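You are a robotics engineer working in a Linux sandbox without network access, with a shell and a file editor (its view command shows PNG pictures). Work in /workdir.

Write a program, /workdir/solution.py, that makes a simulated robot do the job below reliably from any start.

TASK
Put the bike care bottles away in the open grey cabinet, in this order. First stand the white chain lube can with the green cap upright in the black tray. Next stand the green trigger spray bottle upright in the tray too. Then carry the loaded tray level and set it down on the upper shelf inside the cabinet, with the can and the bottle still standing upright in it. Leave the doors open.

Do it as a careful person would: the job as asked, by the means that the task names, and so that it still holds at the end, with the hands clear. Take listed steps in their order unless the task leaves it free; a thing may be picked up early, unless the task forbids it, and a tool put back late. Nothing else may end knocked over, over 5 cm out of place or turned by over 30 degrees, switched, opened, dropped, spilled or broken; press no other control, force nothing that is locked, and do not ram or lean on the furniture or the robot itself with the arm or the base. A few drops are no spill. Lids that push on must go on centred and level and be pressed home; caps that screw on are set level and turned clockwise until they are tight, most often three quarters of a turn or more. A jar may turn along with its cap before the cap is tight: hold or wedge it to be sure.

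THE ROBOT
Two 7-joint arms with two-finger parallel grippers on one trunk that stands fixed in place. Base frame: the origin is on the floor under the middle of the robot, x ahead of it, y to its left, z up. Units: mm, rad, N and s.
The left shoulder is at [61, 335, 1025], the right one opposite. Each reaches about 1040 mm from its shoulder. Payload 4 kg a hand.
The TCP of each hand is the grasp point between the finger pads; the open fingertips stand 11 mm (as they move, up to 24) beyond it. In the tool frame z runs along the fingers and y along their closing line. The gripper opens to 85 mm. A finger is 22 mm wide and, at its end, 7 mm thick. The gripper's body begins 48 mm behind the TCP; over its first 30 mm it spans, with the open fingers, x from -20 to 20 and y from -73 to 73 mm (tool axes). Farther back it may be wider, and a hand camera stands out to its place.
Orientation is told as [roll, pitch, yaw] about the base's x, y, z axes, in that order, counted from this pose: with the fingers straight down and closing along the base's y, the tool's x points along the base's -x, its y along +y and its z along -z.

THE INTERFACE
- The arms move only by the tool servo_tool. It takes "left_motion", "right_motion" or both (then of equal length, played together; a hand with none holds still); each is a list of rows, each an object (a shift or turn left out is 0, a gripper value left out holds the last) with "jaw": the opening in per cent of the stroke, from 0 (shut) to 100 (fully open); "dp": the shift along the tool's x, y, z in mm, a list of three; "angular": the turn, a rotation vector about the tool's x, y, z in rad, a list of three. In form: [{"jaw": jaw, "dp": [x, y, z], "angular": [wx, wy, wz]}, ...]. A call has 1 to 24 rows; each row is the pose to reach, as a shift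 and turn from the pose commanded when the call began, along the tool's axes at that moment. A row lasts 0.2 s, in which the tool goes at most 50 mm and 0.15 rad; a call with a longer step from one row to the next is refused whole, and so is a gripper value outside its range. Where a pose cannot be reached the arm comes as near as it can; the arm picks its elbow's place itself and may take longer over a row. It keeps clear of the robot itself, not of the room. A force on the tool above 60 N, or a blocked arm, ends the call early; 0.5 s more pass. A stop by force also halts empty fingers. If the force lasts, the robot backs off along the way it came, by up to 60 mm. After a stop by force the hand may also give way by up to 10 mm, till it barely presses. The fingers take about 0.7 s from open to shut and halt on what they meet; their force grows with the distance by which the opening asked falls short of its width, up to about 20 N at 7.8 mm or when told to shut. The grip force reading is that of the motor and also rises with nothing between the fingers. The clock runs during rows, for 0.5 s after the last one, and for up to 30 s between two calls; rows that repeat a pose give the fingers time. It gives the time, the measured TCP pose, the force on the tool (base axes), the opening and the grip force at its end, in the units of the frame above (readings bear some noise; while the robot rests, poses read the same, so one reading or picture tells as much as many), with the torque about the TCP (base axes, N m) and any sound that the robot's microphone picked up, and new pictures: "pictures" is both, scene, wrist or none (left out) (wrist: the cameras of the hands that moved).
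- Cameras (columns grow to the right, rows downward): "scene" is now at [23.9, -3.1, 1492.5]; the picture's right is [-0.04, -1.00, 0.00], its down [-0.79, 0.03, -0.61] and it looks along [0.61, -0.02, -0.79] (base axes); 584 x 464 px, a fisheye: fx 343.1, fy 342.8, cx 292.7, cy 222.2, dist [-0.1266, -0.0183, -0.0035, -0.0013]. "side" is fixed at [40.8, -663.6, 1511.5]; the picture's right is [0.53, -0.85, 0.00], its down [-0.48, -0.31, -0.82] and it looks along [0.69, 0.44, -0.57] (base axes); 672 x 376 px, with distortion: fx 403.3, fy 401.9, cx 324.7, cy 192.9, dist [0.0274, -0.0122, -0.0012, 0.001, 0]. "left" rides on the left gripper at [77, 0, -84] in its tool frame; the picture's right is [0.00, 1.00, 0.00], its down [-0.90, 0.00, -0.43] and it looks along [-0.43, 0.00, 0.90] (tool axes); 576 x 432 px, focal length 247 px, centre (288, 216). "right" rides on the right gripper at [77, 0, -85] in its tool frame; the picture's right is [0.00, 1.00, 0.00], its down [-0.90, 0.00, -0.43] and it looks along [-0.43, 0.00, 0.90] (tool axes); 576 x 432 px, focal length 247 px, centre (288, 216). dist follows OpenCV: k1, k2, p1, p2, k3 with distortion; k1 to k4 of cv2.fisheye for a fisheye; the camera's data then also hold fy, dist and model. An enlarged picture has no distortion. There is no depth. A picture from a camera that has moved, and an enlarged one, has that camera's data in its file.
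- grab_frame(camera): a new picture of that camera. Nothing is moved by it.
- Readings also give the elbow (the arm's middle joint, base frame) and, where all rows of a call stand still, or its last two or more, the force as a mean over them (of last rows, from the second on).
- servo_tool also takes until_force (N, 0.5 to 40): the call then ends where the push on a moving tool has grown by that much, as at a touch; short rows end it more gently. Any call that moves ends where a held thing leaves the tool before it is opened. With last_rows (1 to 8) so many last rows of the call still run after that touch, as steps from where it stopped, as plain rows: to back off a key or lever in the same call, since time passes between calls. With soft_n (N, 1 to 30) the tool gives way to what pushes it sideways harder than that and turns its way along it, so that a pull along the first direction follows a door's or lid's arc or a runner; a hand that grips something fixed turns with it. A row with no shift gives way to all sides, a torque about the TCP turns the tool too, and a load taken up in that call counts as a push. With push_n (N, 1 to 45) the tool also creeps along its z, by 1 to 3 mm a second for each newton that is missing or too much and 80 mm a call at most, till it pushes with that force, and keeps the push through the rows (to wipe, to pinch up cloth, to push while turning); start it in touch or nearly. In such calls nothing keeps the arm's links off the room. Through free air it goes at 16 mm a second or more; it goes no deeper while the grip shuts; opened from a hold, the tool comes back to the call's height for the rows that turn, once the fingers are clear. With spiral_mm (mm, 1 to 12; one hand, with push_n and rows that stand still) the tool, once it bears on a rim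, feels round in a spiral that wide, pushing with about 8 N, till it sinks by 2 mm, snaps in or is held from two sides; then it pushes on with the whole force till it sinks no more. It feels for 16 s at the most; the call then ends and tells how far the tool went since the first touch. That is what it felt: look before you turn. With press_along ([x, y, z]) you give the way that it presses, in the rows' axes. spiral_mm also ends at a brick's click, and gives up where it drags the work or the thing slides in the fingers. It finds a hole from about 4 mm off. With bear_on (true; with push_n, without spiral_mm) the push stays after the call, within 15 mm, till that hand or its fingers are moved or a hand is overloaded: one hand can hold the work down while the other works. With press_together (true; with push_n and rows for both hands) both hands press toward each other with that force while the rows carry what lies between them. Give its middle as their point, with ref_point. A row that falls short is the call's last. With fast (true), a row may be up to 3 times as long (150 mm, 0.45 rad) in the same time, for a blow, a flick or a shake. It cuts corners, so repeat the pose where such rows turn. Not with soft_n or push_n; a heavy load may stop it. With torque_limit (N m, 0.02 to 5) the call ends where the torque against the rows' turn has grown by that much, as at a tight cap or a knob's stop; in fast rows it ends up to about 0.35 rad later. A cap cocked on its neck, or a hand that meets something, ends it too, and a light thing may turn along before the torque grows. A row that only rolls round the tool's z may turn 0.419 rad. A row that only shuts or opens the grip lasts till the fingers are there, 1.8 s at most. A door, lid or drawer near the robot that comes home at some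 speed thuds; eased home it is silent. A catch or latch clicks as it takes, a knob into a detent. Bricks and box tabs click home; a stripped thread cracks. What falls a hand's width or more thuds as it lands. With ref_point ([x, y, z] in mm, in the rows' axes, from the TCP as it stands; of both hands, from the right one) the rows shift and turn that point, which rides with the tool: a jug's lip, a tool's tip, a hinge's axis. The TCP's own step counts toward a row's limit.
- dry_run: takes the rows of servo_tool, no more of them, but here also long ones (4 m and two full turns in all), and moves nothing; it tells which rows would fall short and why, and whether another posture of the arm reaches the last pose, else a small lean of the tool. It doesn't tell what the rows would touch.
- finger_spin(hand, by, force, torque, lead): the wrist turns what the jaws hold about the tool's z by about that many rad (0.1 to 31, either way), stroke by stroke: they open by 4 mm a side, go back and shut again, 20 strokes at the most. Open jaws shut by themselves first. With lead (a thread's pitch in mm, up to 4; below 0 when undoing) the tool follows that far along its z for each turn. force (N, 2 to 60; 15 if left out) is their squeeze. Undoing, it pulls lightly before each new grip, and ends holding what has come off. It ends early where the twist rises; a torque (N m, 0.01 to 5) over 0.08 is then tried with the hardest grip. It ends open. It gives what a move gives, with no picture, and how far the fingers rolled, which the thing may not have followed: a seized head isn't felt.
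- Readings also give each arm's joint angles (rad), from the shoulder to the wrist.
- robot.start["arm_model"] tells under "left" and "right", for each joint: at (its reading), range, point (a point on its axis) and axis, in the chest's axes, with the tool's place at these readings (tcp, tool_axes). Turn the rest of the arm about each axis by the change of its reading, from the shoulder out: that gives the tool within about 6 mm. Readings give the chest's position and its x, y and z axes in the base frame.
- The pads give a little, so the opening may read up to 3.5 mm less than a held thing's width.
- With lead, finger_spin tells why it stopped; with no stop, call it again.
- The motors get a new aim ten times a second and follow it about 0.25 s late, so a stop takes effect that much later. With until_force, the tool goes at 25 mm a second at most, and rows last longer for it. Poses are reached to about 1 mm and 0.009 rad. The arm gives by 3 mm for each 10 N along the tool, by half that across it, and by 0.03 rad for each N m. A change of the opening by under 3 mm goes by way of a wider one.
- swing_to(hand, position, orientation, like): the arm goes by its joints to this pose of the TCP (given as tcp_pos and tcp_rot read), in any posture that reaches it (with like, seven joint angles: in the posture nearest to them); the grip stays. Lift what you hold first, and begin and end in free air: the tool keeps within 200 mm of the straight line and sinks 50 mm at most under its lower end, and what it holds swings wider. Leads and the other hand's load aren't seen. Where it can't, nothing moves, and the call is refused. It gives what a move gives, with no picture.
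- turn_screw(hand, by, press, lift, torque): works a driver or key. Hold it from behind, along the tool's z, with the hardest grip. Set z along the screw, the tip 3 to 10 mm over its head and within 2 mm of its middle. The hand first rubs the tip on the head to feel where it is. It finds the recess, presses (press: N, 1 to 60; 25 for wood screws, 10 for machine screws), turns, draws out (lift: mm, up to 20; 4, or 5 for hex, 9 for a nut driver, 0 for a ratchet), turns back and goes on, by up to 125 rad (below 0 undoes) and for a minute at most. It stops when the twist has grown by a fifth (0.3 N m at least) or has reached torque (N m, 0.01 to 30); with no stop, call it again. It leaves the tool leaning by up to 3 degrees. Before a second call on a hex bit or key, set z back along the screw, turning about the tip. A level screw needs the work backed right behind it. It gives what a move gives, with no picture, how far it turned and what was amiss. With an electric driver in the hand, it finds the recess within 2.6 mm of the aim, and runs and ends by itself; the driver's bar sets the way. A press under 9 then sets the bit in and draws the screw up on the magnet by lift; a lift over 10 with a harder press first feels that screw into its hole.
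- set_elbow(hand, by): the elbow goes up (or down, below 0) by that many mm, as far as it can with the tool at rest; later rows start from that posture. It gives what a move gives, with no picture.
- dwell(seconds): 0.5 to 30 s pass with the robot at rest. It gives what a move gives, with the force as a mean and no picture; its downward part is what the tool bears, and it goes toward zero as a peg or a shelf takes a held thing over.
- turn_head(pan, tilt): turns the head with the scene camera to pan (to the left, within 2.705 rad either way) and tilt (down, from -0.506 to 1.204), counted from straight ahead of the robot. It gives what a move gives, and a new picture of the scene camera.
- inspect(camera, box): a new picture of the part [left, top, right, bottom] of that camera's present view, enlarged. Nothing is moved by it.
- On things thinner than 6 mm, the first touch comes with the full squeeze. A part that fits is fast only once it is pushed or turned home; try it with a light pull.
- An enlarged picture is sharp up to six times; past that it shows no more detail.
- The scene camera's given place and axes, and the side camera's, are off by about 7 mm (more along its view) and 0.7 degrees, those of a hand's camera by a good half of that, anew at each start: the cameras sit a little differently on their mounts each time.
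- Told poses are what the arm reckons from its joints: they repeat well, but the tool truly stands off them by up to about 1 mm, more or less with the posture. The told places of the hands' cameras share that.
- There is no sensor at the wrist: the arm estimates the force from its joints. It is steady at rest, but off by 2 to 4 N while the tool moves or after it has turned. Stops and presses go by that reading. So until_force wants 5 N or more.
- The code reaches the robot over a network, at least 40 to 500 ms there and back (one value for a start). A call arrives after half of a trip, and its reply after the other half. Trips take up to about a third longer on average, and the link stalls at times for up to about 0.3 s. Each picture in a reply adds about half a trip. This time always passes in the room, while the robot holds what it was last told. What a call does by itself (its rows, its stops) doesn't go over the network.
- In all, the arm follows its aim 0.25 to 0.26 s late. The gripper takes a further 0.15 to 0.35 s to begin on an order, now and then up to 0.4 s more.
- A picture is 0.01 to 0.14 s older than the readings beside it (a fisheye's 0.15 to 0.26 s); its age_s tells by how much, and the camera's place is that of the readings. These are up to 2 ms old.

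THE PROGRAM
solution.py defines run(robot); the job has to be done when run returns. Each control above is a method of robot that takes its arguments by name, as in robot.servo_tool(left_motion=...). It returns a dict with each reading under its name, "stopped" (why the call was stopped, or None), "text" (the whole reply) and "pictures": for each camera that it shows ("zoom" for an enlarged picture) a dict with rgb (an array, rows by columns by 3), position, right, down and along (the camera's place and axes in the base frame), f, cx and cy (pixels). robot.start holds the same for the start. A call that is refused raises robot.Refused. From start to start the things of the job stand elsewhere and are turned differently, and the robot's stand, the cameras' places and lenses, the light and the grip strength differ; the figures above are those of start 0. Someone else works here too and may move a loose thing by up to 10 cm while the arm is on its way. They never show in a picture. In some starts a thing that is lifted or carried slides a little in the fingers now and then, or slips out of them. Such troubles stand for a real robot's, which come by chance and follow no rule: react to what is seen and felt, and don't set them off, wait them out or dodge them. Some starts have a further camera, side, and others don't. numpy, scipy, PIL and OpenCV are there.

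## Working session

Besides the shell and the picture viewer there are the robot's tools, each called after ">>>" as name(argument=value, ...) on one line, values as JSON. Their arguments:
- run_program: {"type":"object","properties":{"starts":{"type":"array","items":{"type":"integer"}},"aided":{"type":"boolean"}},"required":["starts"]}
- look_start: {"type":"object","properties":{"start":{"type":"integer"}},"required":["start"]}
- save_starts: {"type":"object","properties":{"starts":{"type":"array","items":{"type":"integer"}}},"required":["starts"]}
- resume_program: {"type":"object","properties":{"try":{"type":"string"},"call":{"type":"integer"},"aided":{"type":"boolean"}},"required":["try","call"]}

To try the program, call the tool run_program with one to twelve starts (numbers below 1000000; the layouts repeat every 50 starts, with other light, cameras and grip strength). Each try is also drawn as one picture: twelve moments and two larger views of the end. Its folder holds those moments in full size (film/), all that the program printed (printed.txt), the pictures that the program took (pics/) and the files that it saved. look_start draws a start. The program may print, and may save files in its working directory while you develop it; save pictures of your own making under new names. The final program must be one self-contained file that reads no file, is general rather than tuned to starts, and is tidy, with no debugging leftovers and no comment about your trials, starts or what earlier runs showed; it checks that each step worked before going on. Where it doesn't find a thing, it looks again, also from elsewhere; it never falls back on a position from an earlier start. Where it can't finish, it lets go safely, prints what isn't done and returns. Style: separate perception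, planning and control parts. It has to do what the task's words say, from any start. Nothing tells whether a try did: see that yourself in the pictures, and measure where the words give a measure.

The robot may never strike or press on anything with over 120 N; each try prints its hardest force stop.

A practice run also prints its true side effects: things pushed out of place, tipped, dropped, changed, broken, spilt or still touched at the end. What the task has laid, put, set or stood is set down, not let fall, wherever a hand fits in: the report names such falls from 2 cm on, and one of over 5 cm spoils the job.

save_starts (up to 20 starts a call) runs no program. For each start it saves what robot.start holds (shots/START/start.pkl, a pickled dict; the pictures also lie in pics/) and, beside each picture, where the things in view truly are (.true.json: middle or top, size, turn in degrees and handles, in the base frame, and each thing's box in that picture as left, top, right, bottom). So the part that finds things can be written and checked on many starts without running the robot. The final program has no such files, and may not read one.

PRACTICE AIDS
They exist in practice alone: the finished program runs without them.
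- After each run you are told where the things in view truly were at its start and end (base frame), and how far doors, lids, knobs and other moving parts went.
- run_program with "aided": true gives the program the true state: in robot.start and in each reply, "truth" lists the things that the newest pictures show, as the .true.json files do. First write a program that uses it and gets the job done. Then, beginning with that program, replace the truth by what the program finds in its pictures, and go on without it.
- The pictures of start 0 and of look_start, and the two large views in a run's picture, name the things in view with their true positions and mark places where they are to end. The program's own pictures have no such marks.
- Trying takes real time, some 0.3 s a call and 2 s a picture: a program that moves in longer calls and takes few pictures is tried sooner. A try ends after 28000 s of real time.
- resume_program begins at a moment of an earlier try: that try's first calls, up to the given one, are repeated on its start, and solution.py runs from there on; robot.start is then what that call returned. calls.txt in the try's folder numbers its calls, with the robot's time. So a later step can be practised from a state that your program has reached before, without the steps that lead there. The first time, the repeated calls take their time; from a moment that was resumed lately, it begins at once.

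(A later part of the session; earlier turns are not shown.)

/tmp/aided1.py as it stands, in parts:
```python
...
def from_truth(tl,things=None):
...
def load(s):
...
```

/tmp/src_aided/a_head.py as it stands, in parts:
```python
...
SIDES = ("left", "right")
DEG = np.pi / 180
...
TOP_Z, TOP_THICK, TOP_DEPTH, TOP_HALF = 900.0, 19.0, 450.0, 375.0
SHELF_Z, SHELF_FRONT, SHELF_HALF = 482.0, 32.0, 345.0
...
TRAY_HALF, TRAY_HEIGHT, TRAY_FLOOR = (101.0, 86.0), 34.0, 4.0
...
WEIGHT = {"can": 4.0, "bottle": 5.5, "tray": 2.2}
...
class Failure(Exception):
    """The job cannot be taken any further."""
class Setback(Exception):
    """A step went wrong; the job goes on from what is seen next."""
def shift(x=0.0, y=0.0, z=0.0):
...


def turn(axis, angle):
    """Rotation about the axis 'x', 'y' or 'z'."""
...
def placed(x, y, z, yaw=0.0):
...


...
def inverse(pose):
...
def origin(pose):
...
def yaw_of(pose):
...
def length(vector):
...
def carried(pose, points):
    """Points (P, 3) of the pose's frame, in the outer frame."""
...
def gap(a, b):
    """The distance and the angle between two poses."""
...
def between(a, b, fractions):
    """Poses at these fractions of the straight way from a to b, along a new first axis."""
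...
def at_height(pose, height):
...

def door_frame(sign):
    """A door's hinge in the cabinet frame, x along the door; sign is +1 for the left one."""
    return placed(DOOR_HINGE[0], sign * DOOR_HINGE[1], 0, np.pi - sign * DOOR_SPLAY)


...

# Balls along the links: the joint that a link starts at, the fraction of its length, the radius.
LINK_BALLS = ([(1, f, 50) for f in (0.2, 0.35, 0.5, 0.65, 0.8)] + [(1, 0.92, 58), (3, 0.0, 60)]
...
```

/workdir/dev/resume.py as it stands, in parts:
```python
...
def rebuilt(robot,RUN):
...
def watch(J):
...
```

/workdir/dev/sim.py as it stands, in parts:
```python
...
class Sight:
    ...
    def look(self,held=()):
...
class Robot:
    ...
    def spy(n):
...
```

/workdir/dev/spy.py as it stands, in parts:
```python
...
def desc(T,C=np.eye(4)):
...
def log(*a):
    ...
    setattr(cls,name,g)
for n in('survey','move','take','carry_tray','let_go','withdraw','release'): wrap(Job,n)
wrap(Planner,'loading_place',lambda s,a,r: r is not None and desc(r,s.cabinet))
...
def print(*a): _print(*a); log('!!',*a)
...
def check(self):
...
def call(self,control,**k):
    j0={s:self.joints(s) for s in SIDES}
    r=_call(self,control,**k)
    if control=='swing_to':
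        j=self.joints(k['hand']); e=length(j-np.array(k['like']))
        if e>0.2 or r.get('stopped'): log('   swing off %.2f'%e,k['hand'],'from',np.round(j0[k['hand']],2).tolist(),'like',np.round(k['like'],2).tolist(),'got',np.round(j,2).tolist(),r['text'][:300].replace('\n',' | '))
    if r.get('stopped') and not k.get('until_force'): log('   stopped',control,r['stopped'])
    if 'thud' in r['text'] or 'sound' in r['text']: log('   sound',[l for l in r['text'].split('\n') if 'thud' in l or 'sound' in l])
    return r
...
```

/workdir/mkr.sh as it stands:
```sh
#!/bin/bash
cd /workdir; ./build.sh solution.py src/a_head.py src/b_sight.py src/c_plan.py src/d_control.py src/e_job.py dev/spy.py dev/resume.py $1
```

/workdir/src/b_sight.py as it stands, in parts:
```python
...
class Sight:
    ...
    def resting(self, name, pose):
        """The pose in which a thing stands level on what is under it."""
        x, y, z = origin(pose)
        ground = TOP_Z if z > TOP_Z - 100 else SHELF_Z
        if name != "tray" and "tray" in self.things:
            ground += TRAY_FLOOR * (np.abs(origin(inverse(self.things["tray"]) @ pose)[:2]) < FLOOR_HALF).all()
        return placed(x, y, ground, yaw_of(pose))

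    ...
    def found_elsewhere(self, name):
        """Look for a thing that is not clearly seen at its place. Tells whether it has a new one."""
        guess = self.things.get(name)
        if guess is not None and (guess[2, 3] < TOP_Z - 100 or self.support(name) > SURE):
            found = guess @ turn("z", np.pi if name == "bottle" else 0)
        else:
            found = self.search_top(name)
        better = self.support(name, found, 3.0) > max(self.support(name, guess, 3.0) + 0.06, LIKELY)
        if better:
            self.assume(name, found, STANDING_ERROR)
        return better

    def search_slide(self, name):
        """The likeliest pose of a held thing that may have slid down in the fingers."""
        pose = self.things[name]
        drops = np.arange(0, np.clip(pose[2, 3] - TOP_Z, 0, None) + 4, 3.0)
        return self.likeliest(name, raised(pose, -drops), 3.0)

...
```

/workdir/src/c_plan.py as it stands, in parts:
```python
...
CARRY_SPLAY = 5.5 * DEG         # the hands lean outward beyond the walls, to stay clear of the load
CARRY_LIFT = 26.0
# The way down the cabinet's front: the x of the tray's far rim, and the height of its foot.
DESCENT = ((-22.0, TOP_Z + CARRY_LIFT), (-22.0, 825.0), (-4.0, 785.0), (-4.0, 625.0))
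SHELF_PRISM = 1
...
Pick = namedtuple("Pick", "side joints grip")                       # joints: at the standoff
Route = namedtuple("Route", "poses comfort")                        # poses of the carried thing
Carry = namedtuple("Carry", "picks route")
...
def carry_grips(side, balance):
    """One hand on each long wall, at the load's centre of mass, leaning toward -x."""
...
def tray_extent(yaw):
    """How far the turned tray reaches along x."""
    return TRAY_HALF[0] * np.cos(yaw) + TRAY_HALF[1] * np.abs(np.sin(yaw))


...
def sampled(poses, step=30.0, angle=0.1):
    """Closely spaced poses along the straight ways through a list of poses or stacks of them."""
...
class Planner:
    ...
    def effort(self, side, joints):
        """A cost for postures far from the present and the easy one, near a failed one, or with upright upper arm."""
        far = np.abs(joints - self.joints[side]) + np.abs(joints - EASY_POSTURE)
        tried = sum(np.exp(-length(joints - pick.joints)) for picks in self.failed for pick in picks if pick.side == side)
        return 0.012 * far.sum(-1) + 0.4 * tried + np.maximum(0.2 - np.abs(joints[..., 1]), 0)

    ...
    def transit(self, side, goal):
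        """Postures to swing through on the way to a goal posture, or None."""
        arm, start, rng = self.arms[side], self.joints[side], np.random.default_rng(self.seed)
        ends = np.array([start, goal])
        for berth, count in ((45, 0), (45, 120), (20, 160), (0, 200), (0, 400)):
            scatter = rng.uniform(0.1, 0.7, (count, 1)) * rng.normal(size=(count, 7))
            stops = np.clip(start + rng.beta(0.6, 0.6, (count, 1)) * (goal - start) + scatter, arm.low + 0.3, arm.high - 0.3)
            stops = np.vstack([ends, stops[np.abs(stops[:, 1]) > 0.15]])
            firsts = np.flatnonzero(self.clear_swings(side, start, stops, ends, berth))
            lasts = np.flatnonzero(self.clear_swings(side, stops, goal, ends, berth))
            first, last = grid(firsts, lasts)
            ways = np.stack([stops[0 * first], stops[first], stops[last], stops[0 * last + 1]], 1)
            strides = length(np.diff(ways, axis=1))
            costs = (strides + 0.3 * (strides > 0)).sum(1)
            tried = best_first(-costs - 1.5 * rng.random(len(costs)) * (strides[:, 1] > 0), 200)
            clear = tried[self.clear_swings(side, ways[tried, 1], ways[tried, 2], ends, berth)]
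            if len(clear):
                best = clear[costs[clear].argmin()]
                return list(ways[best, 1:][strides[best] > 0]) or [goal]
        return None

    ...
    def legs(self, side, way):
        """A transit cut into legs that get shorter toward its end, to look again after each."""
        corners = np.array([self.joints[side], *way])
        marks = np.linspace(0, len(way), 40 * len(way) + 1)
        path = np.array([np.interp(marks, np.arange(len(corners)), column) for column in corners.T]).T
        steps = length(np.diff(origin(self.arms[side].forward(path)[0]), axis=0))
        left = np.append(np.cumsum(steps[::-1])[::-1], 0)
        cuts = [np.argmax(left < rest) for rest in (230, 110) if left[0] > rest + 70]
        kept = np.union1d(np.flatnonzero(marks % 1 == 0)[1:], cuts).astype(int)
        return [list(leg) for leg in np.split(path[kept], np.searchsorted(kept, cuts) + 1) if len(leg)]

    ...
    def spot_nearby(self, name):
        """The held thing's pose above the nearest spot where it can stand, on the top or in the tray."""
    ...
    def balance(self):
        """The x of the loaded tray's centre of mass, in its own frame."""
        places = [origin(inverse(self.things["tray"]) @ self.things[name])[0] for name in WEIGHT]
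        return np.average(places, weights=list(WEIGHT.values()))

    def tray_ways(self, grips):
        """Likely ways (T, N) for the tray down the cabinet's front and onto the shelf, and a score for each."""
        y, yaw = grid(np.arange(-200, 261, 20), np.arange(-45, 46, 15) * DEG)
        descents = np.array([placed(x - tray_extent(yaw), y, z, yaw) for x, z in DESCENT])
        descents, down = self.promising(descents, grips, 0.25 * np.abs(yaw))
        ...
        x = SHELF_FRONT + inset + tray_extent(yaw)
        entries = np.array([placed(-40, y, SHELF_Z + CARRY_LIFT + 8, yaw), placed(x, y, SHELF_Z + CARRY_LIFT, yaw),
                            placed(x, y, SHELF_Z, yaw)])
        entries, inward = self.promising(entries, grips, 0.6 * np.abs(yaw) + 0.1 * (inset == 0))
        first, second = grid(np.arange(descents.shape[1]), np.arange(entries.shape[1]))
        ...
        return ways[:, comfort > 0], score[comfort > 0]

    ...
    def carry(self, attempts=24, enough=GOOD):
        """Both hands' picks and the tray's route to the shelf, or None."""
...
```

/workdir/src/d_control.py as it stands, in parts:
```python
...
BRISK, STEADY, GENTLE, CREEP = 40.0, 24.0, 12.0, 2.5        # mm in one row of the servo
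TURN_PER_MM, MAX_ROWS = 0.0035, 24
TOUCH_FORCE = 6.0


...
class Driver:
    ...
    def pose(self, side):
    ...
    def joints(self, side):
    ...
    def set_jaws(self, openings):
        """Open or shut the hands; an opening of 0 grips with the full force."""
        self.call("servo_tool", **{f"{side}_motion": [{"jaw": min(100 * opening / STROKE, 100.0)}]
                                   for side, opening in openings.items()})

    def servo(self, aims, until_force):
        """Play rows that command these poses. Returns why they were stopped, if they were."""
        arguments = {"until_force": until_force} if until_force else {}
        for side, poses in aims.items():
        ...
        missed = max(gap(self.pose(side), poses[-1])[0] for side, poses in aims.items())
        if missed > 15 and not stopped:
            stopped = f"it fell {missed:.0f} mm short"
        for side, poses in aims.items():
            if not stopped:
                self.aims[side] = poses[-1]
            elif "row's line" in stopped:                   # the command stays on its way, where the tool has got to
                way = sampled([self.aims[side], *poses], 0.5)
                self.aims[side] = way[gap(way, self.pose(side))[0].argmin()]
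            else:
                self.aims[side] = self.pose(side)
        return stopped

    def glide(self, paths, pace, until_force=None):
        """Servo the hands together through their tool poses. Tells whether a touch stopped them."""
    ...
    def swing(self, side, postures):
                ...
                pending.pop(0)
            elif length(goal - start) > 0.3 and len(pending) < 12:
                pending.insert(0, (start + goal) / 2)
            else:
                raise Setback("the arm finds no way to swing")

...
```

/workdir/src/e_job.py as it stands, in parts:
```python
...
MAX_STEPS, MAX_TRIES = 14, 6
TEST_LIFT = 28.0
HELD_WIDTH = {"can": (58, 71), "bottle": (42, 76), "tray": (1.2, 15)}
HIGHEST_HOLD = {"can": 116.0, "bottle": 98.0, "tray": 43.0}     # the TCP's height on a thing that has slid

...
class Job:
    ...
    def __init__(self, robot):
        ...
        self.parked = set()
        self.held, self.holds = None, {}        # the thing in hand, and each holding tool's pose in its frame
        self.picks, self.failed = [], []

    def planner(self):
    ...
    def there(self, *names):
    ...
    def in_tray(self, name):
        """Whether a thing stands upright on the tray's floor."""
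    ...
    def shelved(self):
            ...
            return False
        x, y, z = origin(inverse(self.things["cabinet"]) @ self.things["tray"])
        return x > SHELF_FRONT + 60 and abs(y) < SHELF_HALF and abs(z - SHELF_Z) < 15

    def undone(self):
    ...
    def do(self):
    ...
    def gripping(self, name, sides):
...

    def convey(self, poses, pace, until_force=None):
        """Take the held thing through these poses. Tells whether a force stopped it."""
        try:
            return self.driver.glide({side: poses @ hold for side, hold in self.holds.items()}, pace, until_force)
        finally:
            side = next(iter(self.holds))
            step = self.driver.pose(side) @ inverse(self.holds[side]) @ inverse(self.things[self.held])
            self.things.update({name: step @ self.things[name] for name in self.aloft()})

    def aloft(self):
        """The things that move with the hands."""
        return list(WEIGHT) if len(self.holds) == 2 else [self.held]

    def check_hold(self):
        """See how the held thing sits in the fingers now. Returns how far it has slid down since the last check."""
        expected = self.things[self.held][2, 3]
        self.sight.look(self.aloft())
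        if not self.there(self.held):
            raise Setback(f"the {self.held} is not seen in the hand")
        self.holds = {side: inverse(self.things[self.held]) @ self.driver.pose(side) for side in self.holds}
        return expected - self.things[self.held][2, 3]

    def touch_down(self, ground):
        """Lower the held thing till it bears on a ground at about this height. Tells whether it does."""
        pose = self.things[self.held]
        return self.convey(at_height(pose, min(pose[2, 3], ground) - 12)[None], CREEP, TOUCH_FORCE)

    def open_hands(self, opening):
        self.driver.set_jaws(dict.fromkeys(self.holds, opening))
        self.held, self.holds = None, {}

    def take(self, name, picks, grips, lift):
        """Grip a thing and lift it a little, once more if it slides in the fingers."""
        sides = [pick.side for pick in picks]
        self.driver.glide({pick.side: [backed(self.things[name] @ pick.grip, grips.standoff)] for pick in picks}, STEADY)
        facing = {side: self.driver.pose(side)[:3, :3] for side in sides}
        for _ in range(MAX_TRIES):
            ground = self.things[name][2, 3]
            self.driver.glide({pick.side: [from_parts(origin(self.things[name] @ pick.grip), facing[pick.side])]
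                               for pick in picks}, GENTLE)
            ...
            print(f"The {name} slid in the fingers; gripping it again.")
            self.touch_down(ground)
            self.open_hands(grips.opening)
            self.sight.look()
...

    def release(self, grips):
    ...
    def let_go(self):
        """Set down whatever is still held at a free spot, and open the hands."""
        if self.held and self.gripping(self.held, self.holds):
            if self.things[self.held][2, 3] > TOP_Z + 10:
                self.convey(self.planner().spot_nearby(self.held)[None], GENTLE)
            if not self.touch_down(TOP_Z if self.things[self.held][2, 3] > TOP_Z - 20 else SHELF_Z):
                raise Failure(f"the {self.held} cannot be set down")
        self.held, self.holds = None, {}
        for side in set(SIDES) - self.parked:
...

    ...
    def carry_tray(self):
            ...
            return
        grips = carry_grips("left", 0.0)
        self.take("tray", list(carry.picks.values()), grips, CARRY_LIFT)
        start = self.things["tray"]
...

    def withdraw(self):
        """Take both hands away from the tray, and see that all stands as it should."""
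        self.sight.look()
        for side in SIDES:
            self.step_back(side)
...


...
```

```bash
cd /workdir && python - <<'E'
s=open('src/d_control.py').read()
s=s.replace('''            if not stopped:
                self.aims[side] = poses[-1]
            elif "row's line" in stopped:                   # the command stays on its way, where the tool has got to
                way = sampled([self.aims[side], *poses], 0.5)
                self.aims[side] = way[gap(way, self.pose(side))[0].argmin()]
            else:
                self.aims[side] = self.pose(side)
''','''            self.aims[side] = self.pose(side) if stopped else poses[-1]
''')
s=s.replace('''                                   for side, opening in openings.items()})
''','''                                   for side, opening in openings.items()})
        for side, opening in openings.items():
            if opening:                                     # a free hand stands where it is commanded to
                self.aims[side] = self.pose(side)
''')
s=s.replace("TOUCH_FORCE = 6.0\n","")
s=s.replace('''            elif length(goal - start) > 0.3 and len(pending) < 12:
                pending.insert(0, (start + goal) / 2)
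''','''            elif length(goal - start) > 0.3 and len(pending) < 12:
                halts = start + np.array([0.5, 0.4, 0.6, 0.3, 0.7])[:, None] * (goal - start)
                pending.insert(0, halts[distinctness(halts).argmax()])
''')
open('src/d_control.py','w').write(s)

s=open('src/a_head.py').read()
s=s.replace('''# Balls along the links:''','''def distinctness(joints):
    """1 where shoulder and wrist are both well bent, falling to 0 where two of their axes line up."""
    return np.minimum(np.abs(joints[..., [1, 5]]) / [0.2, 0.35], 1.0).min(-1)


# Balls along the links:''')
s=s.replace('''def door_frame(sign):''','''def ground_under(pose):
    """The height of the top or of the shelf, whichever a thing is over."""
    return TOP_Z if pose[2, 3] > TOP_Z - 100 else SHELF_Z


def door_frame(sign):''')
open('src/a_head.py','w').write(s)

s=open('src/b_sight.py').read()
s=s.replace('''        x, y, z = origin(pose)
        ground = TOP_Z if z > TOP_Z - 100 else SHELF_Z
''','''        (x, y, _), ground = origin(pose), ground_under(pose)
''')
s=s.replace("(guess[2, 3] < TOP_Z - 100 or self.support","(ground_under(guess) == SHELF_Z or self.support")
s=s.replace("np.clip(pose[2, 3] - TOP_Z, 0, None) + 4","np.clip(pose[2, 3] - ground_under(pose), 0, 70) + 4")
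open('src/b_sight.py','w').write(s)

s=open('src/c_plan.py').read()
s=s.replace("CARRY_LIFT = 26.0\n","CARRY_LIFT, ENTRY_LIFT = 18.0, 36.0        # how high the tray goes over the ground, and over the shelf's edge\n")
s=s.replace("DESCENT = ((-22.0, TOP_Z + CARRY_LIFT)","DESCENT = ((-22.0, TOP_Z + CARRY_LIFT + 6)")
s=s.replace("""        entries = np.array([placed(-40, y, SHELF_Z + CARRY_LIFT + 8, yaw), placed(x, y, SHELF_Z + CARRY_LIFT, yaw),
                            placed(x, y, SHELF_Z, yaw)])
""","""        entries = np.array([placed(-40, y, SHELF_Z + ENTRY_LIFT, yaw), placed(x - 30, y, SHELF_Z + CARRY_LIFT, yaw),
                            placed(x, y, SHELF_Z + CARRY_LIFT - 3, yaw), placed(x, y, SHELF_Z, yaw)])
""")
s=s.replace("+ 0.4 * tried + np.maximum(0.2 - np.abs(joints[..., 1]), 0)","+ 0.4 * tried + 0.2 * (1 - distinctness(joints))")
s=s.replace("near a failed one, or with upright upper arm.","near a failed one, or hard to swing to.")
s=s.replace("stops[np.abs(stops[:, 1]) > 0.15]","stops[distinctness(stops) > 0.8]")
s=s.replace("""        cuts = [np.argmax(left < rest) for rest in (230, 110) if left[0] > rest + 70]
""","""        cuts = np.unique([(np.abs(left - rest) - 200 * distinctness(path)).argmin()
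                          for rest in (230, 110) if left[0] > rest + 70])
""")
s=s.replace("        return np.average(places, weights=list(WEIGHT.values()))","        return np.average(places, weights=list(WEIGHT.values())) - 4")
s=s.replace('''"""The x of the loaded tray's centre of mass, in its own frame."""''','''"""The x in the tray's frame at which it is pinched: the fingertips come to lie under its centre of mass."""''')
open('src/c_plan.py','w').write(s)
E
grep -n "def legs" -A14 src/c_plan.py
```

```text
238:    def legs(self, side, way):
239-        """A transit cut into legs that get shorter toward its end, to look again after each."""
240-        corners = np.array([self.joints[side], *way])
241-        marks = np.linspace(0, len(way), 40 * len(way) + 1)
242-        path = np.array([np.interp(marks, np.arange(len(corners)), column) for column in corners.T]).T
243-        steps = length(np.diff(origin(self.arms[side].forward(path)[0]), axis=0))
244-        left = np.append(np.cumsum(steps[::-1])[::-1], 0)
245-        cuts = np.unique([(np.abs(left - rest) - 200 * distinctness(path)).argmin()
246-                          for rest in (230, 110) if left[0] > rest + 70])
247-        kept = np.union1d(np.flatnonzero(marks % 1 == 0)[1:], cuts).astype(int)
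248-        return [list(leg) for leg in np.split(path[kept], np.searchsorted(kept, cuts) + 1) if len(leg)]
249-
250-    def retreat(self, side):
251-        """The tool pose to which a straight move takes the hand farthest from everything, or None."""
252-        arm, joints, opening = self.arms[side], self.joints[side], self.openings[side]
```

```bash
cd /workdir && python - <<'E'
s=open('src/c_plan.py').read()
s=s.replace("""        cuts = np.unique([(np.abs(left - rest) - 200 * distinctness(path)).argmin()
""","""        cuts = np.unique([1 + (np.abs(left - rest) - 200 * distinctness(path))[1:].argmin()
""")
open('src/c_plan.py','w').write(s)

s=open('src/e_job.py').read()
s=s.replace("TEST_LIFT = 28.0\n","TEST_LIFT = 28.0\nTOUCH_FORCE, LOADED_TOUCH_FORCE = 6.0, 12.0\n")
s=s.replace("""        self.held, self.holds = None, {}        # the thing in hand, and each holding tool's pose in its frame
""","""        self.held, self.holds = None, {}        # the thing in hand, and each holding tool's pose in its frame
""")
a=s.index('    def convey(self'); b=s.index('    def take(self')
s=s[:a]+'''    def convey(self, poses, pace, until_force=None):
        """Take the held thing through these poses, in the hands that still grip it. Tells whether it touched."""
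        holds = {side: hold for side, hold in self.holds.items() if self.gripping(self.held, [side])}
        if not holds:
            raise Setback(f"the {self.held} has left the fingers")
        try:
            return self.driver.glide({side: poses @ hold for side, hold in holds.items()}, pace, until_force)
        finally:
            seeming = [self.driver.pose(side) @ inverse(hold) for side, hold in holds.items()]
            step = between(seeming[0], seeming[-1], 0.5) @ inverse(self.things[self.held])
            self.things.update({name: step @ self.things[name] for name in self.aloft()})

    def aloft(self):
        """The things that move with the hands."""
        return list(WEIGHT) if len(self.holds) == 2 else [self.held]

    def check_hold(self):
        """See how the held thing sits in the fingers now. Returns how far it has slid down since the last check."""
        expected = self.things[self.held][2, 3]
        self.sight.look(self.aloft())
        if not self.there(self.held):
            raise Setback(f"the {self.held} is not seen in the hand")
        self.holds = {side: inverse(self.things[self.held]) @ self.driver.pose(side) for side in self.holds}
        return expected - self.things[self.held][2, 3]

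    def touch_down(self):
        """Lower the held thing till it bears on what is under it. Tells whether it does, or has left the fingers."""
        pose = self.things[self.held]
        lowest = at_height(pose, min(pose[2, 3], ground_under(pose)) - 14)
        if not any(self.gripping(self.held, [side]) for side in self.holds):
            return True
        return self.convey(lowest[None], CREEP, LOADED_TOUCH_FORCE if len(self.holds) == 2 else TOUCH_FORCE)

    def open_hands(self, opening):
        self.driver.set_jaws(dict.fromkeys(self.holds, opening))
        self.held, self.holds = None, {}

'''+s[b:]
s=s.replace("""            ground = self.things[name][2, 3]
            self.driver.glide({pick.side""","""            self.driver.glide({pick.side""")
s=s.replace("            self.touch_down(ground)\n            self.open_hands","            self.touch_down()\n            self.open_hands")
s=s.replace("            self.touch_down(ground)\n            self.check_hold()","            self.touch_down()\n            self.check_hold()")
s=s.replace("""        if self.held and self.gripping(self.held, self.holds):
            if self.things[self.held][2, 3] > TOP_Z + 10:
                self.convey(self.planner().spot_nearby(self.held)[None], GENTLE)
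            if not self.touch_down(TOP_Z if self.things[self.held][2, 3] > TOP_Z - 20 else SHELF_Z):
                raise Failure(f"the {self.held} cannot be set down")
""","""        if self.held:
            if len(self.holds) == 1 and self.gripping(self.held, self.holds) and self.things[self.held][2, 3] > TOP_Z + 10:
                self.convey(self.planner().spot_nearby(self.held)[None], GENTLE)
            if not self.touch_down():
                raise Failure(f"the {self.held} cannot be set down")
""")
a=s.index('        grips = carry_grips("left", 0.0)\n        self.take'); b=s.index('    def withdraw')
s=s[:a]+'''        grips, way = carry_grips("left", 0.0), sampled(carry.route.poses[1:-1], 15.0)
        for _ in range(MAX_TRIES):
            self.take("tray", list(carry.picks.values()), grips, CARRY_LIFT)
            self.bear(way)
            if not self.touch_down():
                raise Setback("the tray does not come to bear")
            self.release(grips)
            self.sight.look()
            if self.shelved():
                return
            if ground_under(self.things["tray"]) == TOP_Z or not (self.in_tray("can") and self.in_tray("bottle")):
                break
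        raise Setback("the tray had to be set down on the way")

    def bear(self, way):
        """Take the tray level along the rest of its way. If that goes wrong, it ends over firm ground."""
        start = self.things["tray"]
        self.things["tray"] = placed(*origin(start), yaw_of(start))
        self.holds = {side: inverse(self.things["tray"]) @ self.driver.pose(side) for side in SIDES}
        reached = lambda: gap(self.things["tray"], way)[0].argmin()
        try:
            self.convey(way[min(reached() + 1, len(way) - 1):], STEADY)
        except Setback as setback:
            print(f"The carry is broken off: {setback}.")
            firm = np.flatnonzero(self.planner().firm_under(way))
            here = reached()
            if here not in firm:
                ahead = not self.gripping("tray", SIDES) and firm[np.abs(firm - here).argmin()] > here
                self.convey(way[here:] if ahead else way[here::-1], STEADY)

'''+s[b:]
s=s.replace("""        \"\"\"Take both hands away from the tray, and see that all stands as it should.\"\"\"
        self.sight.look()
""","""        \"\"\"Take both hands away from the tray, and see that all stands as it should.\"\"\"
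""")
s=s.replace("""        x, y, z = origin(inverse(self.things["cabinet"]) @ self.things["tray"])
        return x > SHELF_FRONT + 60 and abs(y) < SHELF_HALF and abs(z - SHELF_Z) < 15
""","""        local = inverse(self.things["cabinet"]) @ self.things["tray"]
        x, y, z = origin(local)
        return x - tray_extent(yaw_of(local)) > SHELF_FRONT - 16 and abs(y) < SHELF_HALF and abs(z - SHELF_Z) < 15
""")
open('src/e_job.py','w').write(s)

s=open('src/c_plan.py').read()
s=s.replace("return TRAY_HALF[0] * np.cos(yaw) + TRAY","return TRAY_HALF[0] * np.abs(np.cos(yaw)) + TRAY")
s=s.replace('''    def tray_ways(self, grips):''','''    def firm_under(self, trays):
        """Whether the tray, if it were set down from each of these poses, would stand well on the top or the shelf."""
        x, _, z = origin(inverse(self.cabinet) @ trays).T
        return x > np.where(z > TOP_Z - 100, 0, SHELF_FRONT) + 60

    def tray_ways(self, grips):''')
open('src/c_plan.py','w').write(s)
E
grep -n "touch_down\|ground" src/e_job.py; sed -n '/def do(self)/,/def next_step/p' src/e_job.py; cat dev/sim.py | head -80
```

```text
194:    def touch_down(self):
197:        lowest = at_height(pose, min(pose[2, 3], ground_under(pose)) - 14)
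219:            self.touch_down()
234:            if not self.touch_down():
252:        ground = goals()[0, 2, 3]
255:            self.touch_down()
257:            if self.things[name][2, 3] < ground + 7 and tilt_of(self.things[name]) < 8 * DEG:
289:            if not self.touch_down():
295:            if ground_under(self.things["tray"]) == TOP_Z or not (self.in_tray("can") and self.in_tray("bottle")):
300:        """Take the tray level along the rest of its way. If that goes wrong, it ends over firm ground."""
    def do(self):
        self.sight.find_cabinet()
        self.sight.look()
        for _ in range(MAX_STEPS):
            self.picks = []
            try:
                self.survey()
                self.next_step()
            except Setback as setback:
                print(f"Setback: {setback}.")
                self.failed.append(self.picks)
                self.let_go()
            if self.shelved():
                return self.withdraw()
        raise Failure("too many steps went wrong")

    def next_step(self):
"""offline kinematic run of the whole job: python dev/sim.py seed starts..."""
exec(open('/workdir/dev/state.py').read())
def clutter_of(s):
    f=f'/tmp/clut{s}.pkl'
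    if not os.path.exists(f):
        R=FakeRobot(); R.start=load(s)[0]; S=RealSight(Driver(R)); S.aim_head=lambda:None; S.find_cabinet(); S.find_clutter()
        pickle.dump([(load(s)[1]['cabinet']@inverse(S.things['cabinet'])@p,h,r) for p,h,r in S.clutter],open(f,'wb'))
    return pickle.load(open(f,'rb'))
RealSight=Sight
class Sight:
    def __init__(self,d): self.driver=d; self.things={}; self.clutter=[]; self.n=0
    def find_cabinet(self): self.things.update(self.driver.robot.world)
    def look(self,held=()):
        self.n+=1; R=self.driver.robot
        for n in WEIGHT:
            if n not in held: self.things[n]=RealSight.resting(self,n,self.things[n])
        if 'bottle' in held and R.align:   # the fingers turn the bottle part of the way
            side=[s for s in SIDES if R.width[s]==60][0]; z=(inverse(self.things['bottle'])@self.driver.pose(side))[:3,2]
            self.things['bottle']=self.things['bottle']@turn('z',R.align*wrapped(np.arctan2(z[1],z[0]),np.pi)); R.align=0
    def find_clutter(self): self.clutter=self.driver.robot.clutter
    def sees(self,n): return True
    def misses(self,n): return False
class Robot:
    class Refused(Exception): pass
    def __init__(self,s,seed):
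        self.start,self.world=load(s); self.clutter=clutter_of(s); self.arms={h:Arm(self.start,h) for h in SIDES}; self.rng=np.random.default_rng(seed*100+s)
        self.q={h:np.array(self.start[h+'_joint angles']) for h in SIDES}; self.width=dict.fromkeys(SIDES,85.); self.swung=0; self.swings=0; self.align=0; self.trail=[]
        if seed:
            C=self.world['cabinet']
            for n in WEIGHT:
                for _ in range(200):
                    T=shift(*self.rng.uniform(-70,70,2))@self.world[n]@turn('z',self.rng.normal(0,.4)); b=thing_balls(n); p=carried(T,b[:,:3]); l=carried(inverse(C),p)
                    if (np.abs(l[:,:2]-[225,0])+b[:,3:]<[220,370]).all() and (prism_distance(p,[x for m in WEIGHT if m!=n for x in thing_prisms(m,self.world[m])])-b[:,3]).min()>25: self.world[n]=T; break
    def reply(self,stopped=None):
        r={'stopped':stopped}
        for h in SIDES:
            T=self.arms[h].forward(self.q[h])[0]; r.update({h+'_tcp_pos':origin(T),h+'_tcp_rot':Rotation.from_matrix(T[:3,:3]@TOOL_DOWN).as_euler('xyz'),h+'_joint angles':self.q[h],h+'_grip_width':self.width[h]})
        return r
    def swing_to(self,hand,position,orientation,like):
        self.swung+=length(self.q[hand]-like); self.swings+=1; self.q[hand]=np.array(like); self.trail.append((hand,self.q[hand])); return self.reply()
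    def servo_tool(self,until_force=None,**m):
        for k,rows in m.items():
            h=k[:-7]; a=self.arms[h]; T0=a.forward(self.q[h])[0]
            for r in rows:
                if 'jaw' in r:
                    if r['jaw']==0:
                        n=min(WEIGHT,key=lambda n:prism_distance(origin(T0)[None],thing_prisms(n,self.job.things[n]))[0]); self.width[h]=dict(can=65,bottle=60,tray=6)[n]
                        if n=='bottle': self.align=self.rng.uniform(0,.5)
                    else: self.width[h]=r['jaw']*.85
                else:
                    T=T0@displacement(r['dp'],r['angular'])
                    if until_force and T[2,3]<T0[2,3]+(rows[-1] and (T0@displacement(rows[-1]['dp'],rows[-1]['angular']))[2,3]-T0[2,3])+11.5 and abs(self.job.things[self.job.held][2,3]-(T0[2,3]-T[2,3])-(SHELF_Z if T0[2,3]<800 else TOP_Z+2))<8: hit=True; break
                    self.q[h]=a.track(self.q[h],T,4)[0]
            else: hit=False
        return self.reply('force' if hit else None)
def simulate(s,seed=0,verbose=False):
    R=Robot(s,seed); J=R.job=Job(R); J.driver.readings.update(R.reply()); notes=[]; t=time.time()
    global print
    keep=print; print=lambda *a:notes.append(' '.join(map(str,a)))
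    olds={n:getattr(Planner,n) for n in('carry','transfer','loading_place')}; plans=[]
    def spy(n):
        def f(P,*a):
            r=olds[n](P,*a)
            if n=='carry' and not a: plans.append('carry %.2f %s'%(r.route.comfort,desc(r.route.poses[-1],P.cabinet)) if r else 'carry -')
            if n=='transfer' and J.picks==[] and sys._getframe(1).f_code.co_name=='move': plans.append('%s %s %.2f'%(a[0],r[0].side[0],r[1].comfort) if r else a[0]+' -')
            return r
        return f
    for n in olds: setattr(Planner,n,spy(n))
    try: J.do()
    except (Failure,Setback) as e: notes.append('STOP %s'%e)
    finally:
        print=keep
        for n in olds: setattr(Planner,n,olds[n])
    print('%2d %s %3.0fs looks %d swings %d/%.0f'%(s,'ok  ' if not J.undone() else 'FAIL',time.time()-t,J.sight.n,R.swings,R.swung),' | '.join(plans[:6]),*notes[:4],flush=True)
    return J,R
if __name__=='__main__':
    for s in sys.argv[2:]: simulate(int(s),int(sys.argv[1]))
```

```bash
cd /workdir && python - <<'E'
s=open('src/e_job.py').read()
a=s.index('    def convey(self'); b=s.index('    def aloft(self')
s=s[:a]+'''    def convey(self, poses, pace, until_force=None, sides=None):
        """Take the held thing through these poses. Tells whether a touch stopped it."""
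        holds = {side: self.holds[side] for side in sides or self.holds}
        try:
            return self.driver.glide({side: poses @ hold for side, hold in holds.items()}, pace, until_force)
        finally:
            seeming = [self.driver.pose(side) @ inverse(hold) for side, hold in holds.items()]
            step = between(seeming[0], seeming[-1], 0.5) @ inverse(self.things[self.held])
            self.things.update({name: step @ self.things[name] for name in self.aloft()})

'''+s[b:]
a=s.index('    def touch_down(self'); b=s.index('    def open_hands(self')
s=s[:a]+'''    def touch_down(self):
        """Lower the hands that still grip the thing till it bears. Tells whether they may be opened."""
        pose, sides = self.things[self.held], [side for side in self.holds if self.gripping(self.held, [side])]
        lowest = at_height(pose, min(pose[2, 3], ground_under(pose)) - 14)
        force = LOADED_TOUCH_FORCE if len(self.holds) == 2 else TOUCH_FORCE
        return not sides or self.convey(lowest[None], CREEP, force, sides)

'''+s[b:]
s=s.replace("""            if self.shelved():
                return self.withdraw()
""","""            if "tray" in self.things and ground_under(self.things["tray"]) == SHELF_Z:
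                return self.withdraw()
""")
open('src/e_job.py','w').write(s)
s=open('dev/spy.py').read()
s=s.replace("        if e>0.2 or","        open('swings.txt','a').write(' '.join('%.3f'%x for x in [e,*j0[k['hand']],*k['like'],*j])+'\\n')\n        if e>0.2 or")
s=s.replace("for n in('survey','move','take','carry_tray','let_go','withdraw','release')","for n in('survey','move','take','carry_tray','let_go','withdraw','release','bear')")
open('dev/spy.py','w').write(s)
E
cat > dev/r4.py <<'E'
def run(robot):
    RUN='018_start104'; J=rebuilt(robot,RUN); watch(J); J.parked=set(SIDES)
    J.sight.find_cabinet=lambda:None
    J.do(); print(J.undone())
E
./mkr.sh dev/r4.py; grep -n " 13[34]\.[0-9] s" runs/018_start104/calls.txt; OMP_NUM_THREADS=1 OPENBLAS_NUM_THREADS=1 python dev/sim.py 0 4 1
```

```text
93:93 133.9 s swing_to
94:94 134.1 s inspect
95:95 134.4 s grab_frame
96:96 134.6 s grab_frame
 4 ok     8s looks 27 swings 26/18 can l 1.00 | bottle r 1.00 | carry 1.00 (133.0 110.0 482.0 0.0)
 1 ok    15s looks 33 swings 33/27 tray l 1.00 | can l 1.00 | bottle r 0.93 | carry 0.79 (146.4 110.0 482.0 10.0)
```

>>> resume_program(try="018_start104", call=96, aided=true)

```text
start 104: the program ran to its end; ended at 201 s after 56 calls; force stops 0; side effects: none; picture: runs/028_start104/film.png
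truly, at the start (base frame, mm): chain lube can middle [789.0, 120.0, 981.0], turned -48.0 degrees; gear tray top [767.0, -80.0, 903.0], turned -114.0 degrees; bike cleaner bottle middle [812.0, -321.0, 1012.0], turned -157.0 degrees; gear tray middle [767.0, -80.0, 917.0], turned -114.0 degrees; top garage cabinet shelf top [777.0, -120.0, 482.0], turned -90.0 degrees; lid middle [789.0, 120.0, 1053.0], turned -48.0 degrees
truly, at the end (base frame, mm): chain lube can middle [714.0, -8.0, 567.0], turned -19.0 degrees; gear tray top [668.0, -7.0, 485.0], turned -91.0 degrees; bike cleaner bottle middle [639.0, -5.0, 598.0], turned 179.0 degrees; gear tray middle [668.0, -7.0, 499.0], turned -91.0 degrees; top garage cabinet shelf top [777.0, -120.0, 482.0], turned -90.0 degrees; bike cleaner bottle trigger middle [670.0, -6.0, 666.0], turned to -0.0 degrees (shut 0.0, open 20.0); lid middle [714.0, -8.0, 639.0], turned -19.0 degrees; left garage cabinet door middle [369.0, 266.0, 470.0], turned to 105.0 degrees (shut 0.0, open 105.0); masking tape middle [826.0, -224.0, 494.0], turned -88.0 degrees; funnel middle [836.0, 56.0, 544.0], turned -96.0 degrees
truly, parts that move: bike cleaner bottle trigger turns from 0 (shut) to 20 (open) degrees: -0 at the start, -0 to -0 on the way, -0 at the end; left garage cabinet door turns from 0 (shut) to 105 (open) degrees: 105 at the start, 105 to 105 on the way, 105 at the end; right garage cabinet door turns from 0 (shut) to 105 (open) degrees: 105 at the start, 105 to 105 on the way, 105 at the end
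[]
```

```bash
cd /workdir && cut -c1-170 $(ls -d runs/* | tail -1)/log.txt
```

```text
  1 t136 0.4s w 85 85 cab(538 -120 -0 0 t0) 0.93 tra(229 40 900 -24 t0) 0.95 bot(196 55 904 -24 t0) 0.90 can(270 22 904 6 t0) 0.92
> survey
  2 t136 0.4s w 85 85 cab(538 -120 -0 0 t0) 0.93 tra(229 40 900 -24 t0) 0.96 bot(196 55 904 -24 t0) 0.89 can(270 22 904 6 t0) 0.91
> carry_tray
   carry 2.4s ('1.00', '(133 110 482 0 t0)')
  3 t145 0.3s w 26 85 cab(538 -120 -0 0 t0) 0.92 tra(228 40 900 -24 t0) 0.92 bot(195 55 904 -24 t0) 0.86 can(270 22 904 6 t0) 0.92
  4 t148 0.3s w 26 85 cab(538 -120 -0 0 t0) 0.93 tra(228 39 900 -24 t0) 0.89 bot(195 55 904 -24 t0) 0.86 can(270 22 904 6 t0) 0.92
  5 t151 0.3s w 26 85 cab(538 -120 -0 0 t0) 0.93 tra(229 39 900 -24 t0) 0.85 bot(195 55 904 -25 t0) 0.87 can(271 21 904 6 t0) 0.93
  6 t161 0.3s w 26 26 cab(538 -120 -0 0 t0) 0.94 tra(230 41 900 -25 t0) 0.79 bot(195 55 904 -25 t0) 0.84 can(271 21 904 6 t0) 0.92
  7 t164 0.3s w 26 26 cab(538 -120 -0 0 t0) 0.94 tra(231 41 900 -24 t0) 0.77 bot(195 55 904 -25 t0) 0.83 can(271 22 904 6 t0) 0.90
  8 t167 0.3s w 26 26 cab(538 -120 -0 0 t0) 0.94 tra(230 41 900 -24 t0) 0.72 bot(195 55 904 -25 t0) 0.83 can(271 21 904 6 t0) 0.87
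> take tray
t169.8 l e0.3/4 w25.5 F[-2.  2.  0.] r e0.7/3 w26.1 F[ 0. -0.  0.] (230 40 900 -24 t0) h34 [-55.  92.  80.] [-53. -92.  80.] lid [ 46.  -0. 157.] 
t172.1 l e0.1/4 w25.5 F[0. 1. 0.] r e0.1/3 w26.1 F[ 1.  0. -0.] (230 40 900 -24 t0) h34 [-13.  80.  32.] [-12. -78.  32.] lid [ 46.  -0. 157.] 
t175.1 l e7.0/24 w6.3 F[ 1.  4. -4.] r e5.9/30 w6.3 F[-1. -3. -5.] (231 43 914 -24 t0) h35 [-13.  82.  32.] [-11. -84.  31.] lid [ 46.  -0. 157.] d [-0.  0. -0.] 
  9 t175 0.3s w 6 6 cab(538 -120 -0 0 t0) 0.94 tra*(230 43 916 -24 t0) 0.75 bot*(196 57 920 -25 t0) 0.85 can*(270 22 918 6 t1) 0.74
> bear
t180.5 l e5.8/26 w6.9 F[ 4.  7. -7.] r e4.1/24 w6.0 F[-5. -4. -4.] (-118 40 925 -43 t0) h37 [-14.  83.  32.] [-10. -83.  30.] lid [ 45.  -2. 157.] d [-0. -0.  1.] 
t184.9 l e6.8/25 w7.5 F[ 4.  6. -6.] r e4.8/25 w4.8 F[-4. -4. -2.] (-122 50 607 -38 t0) h45 [-12.  82.  36.] [-13. -86.  36.] lid [ 44.  -8. 158.] d [ 1.  0. -2.] 
t189.1 l e10.0/34 w7.2 F[-1.  8. -8.] r e5.8/17 w4.8 F[-0. -6.  3.] (130 112 487 -1 t0) h45 [-13.  82.  38.] [ -6. -88.  45.] lid [ 46. -10. 157.] d [ -2.   4. -10.] 
t191.1 l e0.0/0 w5.7 F[ 2. -1. -6.] r e0.0/0 w4.8 F[-0.  0.  0.] (131 114 483 -0 t0) h37 [-12.  83.  34.] [ -7. -87.  49.] lid [ 46.  -3. 157.] d [ -3.   4. -19.] stopped
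> release
t195.3 l e2.7/20 w26.1 F[ 0.  0. -0.] r e1.1/1 w26.1 F[-0. -1. -0.] (131 113 482 -1 t0) h34 [-55.  92.  88.] [ -46. -101.   98.] lid [ 46.  -0. 157.] 
 10 t195 0.3s w 26 26 cab(538 -120 -0 0 t0) 0.92 tra(130 114 482 -1 t0) 0.50 bot(92 113 486 -10 t0) 0.53 can(176 113 486 30 t0) 0.52
> withdraw
t198.6 l e2.9/20 w26.1 F[ 1. -2.  0.] r e1.0/0 w26.1 F[ 1. -1. -1.] (131 113 482 -1 t0) h34 [-175.   91.   87.] [ -46. -101.   98.] lid [ 46.  -0. 157.] 
t200.3 l e2.8/19 w26.1 F[ 1. -2.  1.] r e0.7/2 w26.1 F[-1. -2. -0.] (131 113 482 -1 t0) h34 [-175.   91.   87.] [ -46. -151.  148.] lid [ 46.  -0. 157.] 
 11 t200 0.3s w 26 26 cab(537 -120 -0 0 t0) 0.90 tra(127 114 482 -1 t0) 0.71 bot(92 115 486 -0 t0) 0.64 can(176 114 486 30 t0) 0.59
!! []
```

```bash
cd /workdir && cat >> dev/resume.py <<'E'
def inhand(J,ref={}):
    """hand positions in the true (tilted) tray frame"""
    r=J.driver.readings; tr=r.get('truth') or []; th=from_truth(tr)
    if 'tray' not in th: return None
    t=[x for x in tr if x['name']=='gear tray' and 'foot_top_z' in x][0]; T=at_height(th['tray'],t['centre'][2]-17)
    lid=[np.array(x['centre']) for x in tr if x['name']=='lid' and length(np.array(x['centre'])-origin(T))<250]
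    if not lid: return None
    l=carried(inverse(T),lid)[0]; ref.setdefault('l',l); d=(l-ref['l'])/140
    T=T@shift(0,0,17)@turn('y',d[0])@turn('x',-d[1])@shift(0,0,-17)
    return np.array([origin(inverse(T)@J.driver.pose(s)) for s in SIDES]),d[:2]/DEG,T
def line(J,tag=''):
    h=inhand(J); r=J.driver.readings
    if h: log(tag,'t%.1f'%r['t'],desc(h[2],J.things['cabinet'])[:-4],'pr',h[1].round(0),*['%s w%.1f F%s'%(p.round(0),r[s+'_grip_width'],np.array(r[s+'_contact_force']).round(0)) for s,p in zip(SIDES,h[0])])
def watch2(J,always=False):
    call=J.driver.call; last=[None]
    def c(control,**k):
        r=call(control,**k); h=inhand(J)
        if h and control in('servo_tool','dwell') and len(J.holds)==2 and (always or last[0] is None or np.abs(h[0]-last[0]).max()>2.4 or r.get('stopped')): line(J,control[:2]); last[0]=h[0]
        return r
    J.driver.call=c; inhand(J)
E
cat > dev/r3.py <<'E'
def run(robot):
    RUN='018_start104'; J=rebuilt(robot,RUN); J.driver.call('grab_frame',camera='left'); watch2(J)
    pk,ps=pickle.load(open(f'/workdir/dev/carry_{RUN}.pkl','rb')); carry=Carry({s:Pick(*v) for s,v in pk.items()},Route(ps,1))
    g=carry_grips('left',0.); global MAX_ROWS; home=J.things['tray']
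    for v,(dy,move) in enumerate([(0,0),(0,1),(-12,1),(0,1),(-12,1)]):
        log('variant',dy,move)
        picks=[p._replace(grip=shift(-4,0)@p.grip) for p in carry.picks.values()]
        try:
            J.take('tray',picks,g,CARRY_LIFT); line(J,'lifted')
            if dy:
                T=J.things['tray']; J.driver.servo({s:np.array([T@shift(0,k*sg*dy/4)@inverse(T)@J.driver.aims[s] for k in(1,2,3,4)]) for s,sg in zip(SIDES,(1,-1))},None); line(J,'squeezed')
            start=J.things['tray']; level=placed(*origin(start),yaw_of(start))
            J.holds={s:inverse(level)@J.driver.pose(s) for s in SIDES}; J.things['tray']=level
            for i in range(14):
                if move: J.convey((at_height(home,TOP_Z+70)@shift(-50*(i%2)))[None],STEADY)
                else: J.driver.call('dwell',seconds=1.0)
            line(J,'end')
        except Setback as e: log(e)
        J.touch_down(); J.release(g); J.sight.look()
E
sed -i 's/missed > 15 and/missed > 25 and/' src/d_control.py; ./mkr.sh dev/r3.py
```

```text
(no output)
```

>>> resume_program(try="018_start104", call=124, aided=true)

```text
start 104: the program ran to its end; ended at 392 s after 143 calls; force stops 0; side effects: none; picture: runs/029_start104/film.png
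truly, at the start (base frame, mm): chain lube can middle [789.0, 120.0, 981.0], turned -48.0 degrees; gear tray top [767.0, -80.0, 903.0], turned -114.0 degrees; bike cleaner bottle middle [812.0, -321.0, 1012.0], turned -157.0 degrees; gear tray middle [767.0, -80.0, 917.0], turned -114.0 degrees; top garage cabinet shelf top [777.0, -120.0, 482.0], turned -90.0 degrees; lid middle [789.0, 120.0, 1053.0], turned -48.0 degrees
truly, at the end (base frame, mm): chain lube can middle [769.0, -76.0, 985.0], turned -42.0 degrees; gear tray top [727.0, -56.0, 903.0], turned -114.0 degrees; bike cleaner bottle middle [701.0, -45.0, 1016.0], turned 157.0 degrees; gear tray middle [727.0, -56.0, 917.0], turned -114.0 degrees; top garage cabinet shelf top [777.0, -120.0, 482.0], turned -90.0 degrees; bike cleaner bottle trigger middle [730.0, -57.0, 1084.0], turned to -0.0 degrees (shut 0.0, open 20.0); lid middle [769.0, -76.0, 1057.0], turned -42.0 degrees
truly, parts that move: bike cleaner bottle trigger turns from 0 (shut) to 20 (open) degrees: -0 at the start, -0 to -0 on the way, -0 at the end
```

```bash
cd /workdir && grep -v "cab(" $(ls -d runs/* | tail -1)/log.txt | cut -c1-150
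```

```text
variant 0 0
> take tray
se t177.1 (230 43 914 -24 pr [ 1. -0.] [-14.  82.  30.] w6.3 F[ 1.  5. -7.] [-11. -84.  32.] w6.3 F[-2. -4. -4.]
lifted t177.1 (230 43 914 -24 pr [ 1. -0.] [-14.  82.  30.] w6.3 F[ 1.  5. -7.] [-11. -84.  32.] w6.3 F[-2. -4. -4.]
end t201.8 (230 43 914 -24 pr [0. 0.] [-14.  82.  31.] w6.3 F[ 1.  5. -7.] [-11. -84.  32.] w6.3 F[-1. -4. -3.]
se t205.3 (231 43 900 -24 pr [ 0. -0.] [-14.  82.  30.] w6.0 F[-2.  1.  2.] [-11. -84.  32.] w6.3 F[ 2. -0. -1.]
> release
variant 0 1
> take tray
lifted t216.9 (231 46 914 -25 pr [0. 1.] [-14.  82.  31.] w6.3 F[ 1.  3. -2.] [-11. -84.  31.] w6.9 F[-2. -2. -5.]
se t224.8 (186 64 967 -24 pr [ 0. -1.] [-14.  82.  30.] w6.9 F[ 3.  4. -4.] [-12. -85.  38.] w5.7 F[-2. -3. -5.]
end t241.9 (186 63 967 -24 pr [-1. -2.] [-14.  83.  30.] w7.5 F[ 4.  8. -4.] [-12. -84.  38.] w5.1 F[ -3. -10.  -2.]
se t250.0 (186 63 900 -24 pr [ 0. -0.] [-14.  83.  30.] w5.7 F[-0. -1.  0.] [-13. -85.  39.] w5.7 F[ 1. -0. -2.]
> release
variant -12 1
> take tray
se t261.6 (186 65 915 -24 pr [0. 0.] [-13.  83.  32.] w6.9 F[ 3.  1. -4.] [-12. -84.  31.] w6.3 F[-2. -3. -5.]
lifted t261.6 (186 65 915 -24 pr [0. 0.] [-13.  83.  32.] w6.9 F[ 3.  1. -4.] [-12. -84.  31.] w6.3 F[-2. -3. -5.]
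squeezed t264.5 (190 68 914 -23 pr [ 0. -1.] [-13.  83.  31.] w6.9 F[ 7. 11. -3.] [-13. -83.  31.] w5.1 F[ -5. -14.  -5.]
end t288.4 (187 64 968 -23 pr [-1. -1.] [-12.  83.  31.] w6.9 F[ 7. 10. -4.] [-12. -84.  30.] w5.1 F[ -6. -14.  -3.]
se t296.9 (188 63 900 -24 pr [ 0. -0.] [-15.  83.  34.] w5.7 F[ 0. -1. -1.] [-12. -84.  31.] w5.1 F[-2. -0. -0.]
> release
variant 0 1
> take tray
se t308.2 (188 66 913 -23 pr [0. 0.] [-10.  83.  32.] w7.2 F[2. 4. 0.] [-13. -84.  31.] w6.0 F[-2. -3. -7.]
lifted t308.2 (188 67 913 -23 pr [ 0. -0.] [-10.  83.  31.] w7.2 F[2. 4. 0.] [-13. -84.  32.] w6.0 F[-2. -3. -7.]
se t313.1 (184 62 966 -24 pr [ 0. -0.] [-11.  83.  33.] w7.2 F[ 1.  5. -4.] [-12. -84.  35.] w5.7 F[-4. -3. -5.]
end t333.7 (185 63 966 -24 pr [-1. -1.] [-10.  83.  33.] w7.2 F[ 3. 10. -6.] [-11. -85.  36.] w5.1 F[-4. -9. -6.]
se t338.2 (186 64 922 -24 pr [-1. -2.] [-10.  84.  33.] w7.5 F[ 4.  8. -6.] [-11. -85.  41.] w4.5 F[-6. -9. -1.]
se t341.7 (186 65 900 -24 pr [ 0. -0.] [-10.  83.  32.] w6.3 F[-1. -1. -3.] [-12. -85.  41.] w5.1 F[ 0.  0. -1.]
> release
variant -12 1
> take tray
se t352.9 (188 67 915 -24 pr [ 0. -0.] [-13.  83.  30.] w6.9 F[ 2.  4. -7.] [-13. -84.  32.] w6.3 F[-1. -1. -4.]
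lifted t352.9 (188 67 915 -24 pr [ 0. -0.] [-13.  83.  31.] w6.9 F[ 2.  4. -7.] [-13. -84.  31.] w6.3 F[-1. -1. -4.]
squeezed t355.6 (191 69 914 -23 pr [ 0. -1.] [-13.  83.  31.] w6.9 F[ 6. 15. -5.] [-13. -83.  31.] w5.1 F[ -7. -14.  -4.]
se t374.4 (235 43 963 -23 pr [-2. -1.] [-14.  84.  35.] w6.0 F[ 6. 16. -5.] [-11. -84.  37.] w4.8 F[ -8. -14.  -5.]
se t377.8 (235 42 961 -24 pr [-1. -0.] [-14.  84.  40.] w4.8 F[ 7. 16. -5.] [-11. -84.  37.] w5.1 F[ -6. -18.  -5.]
a move ended early (it fell 26 mm short)
se t387.5 (190 64 900 -24 pr [ 0. -0.] [-16.  84.  40.] w4.8 F[ 0. -1. -2.] [-12. -84.  37.] w4.8 F[-2.  0. -2.]
> release
```

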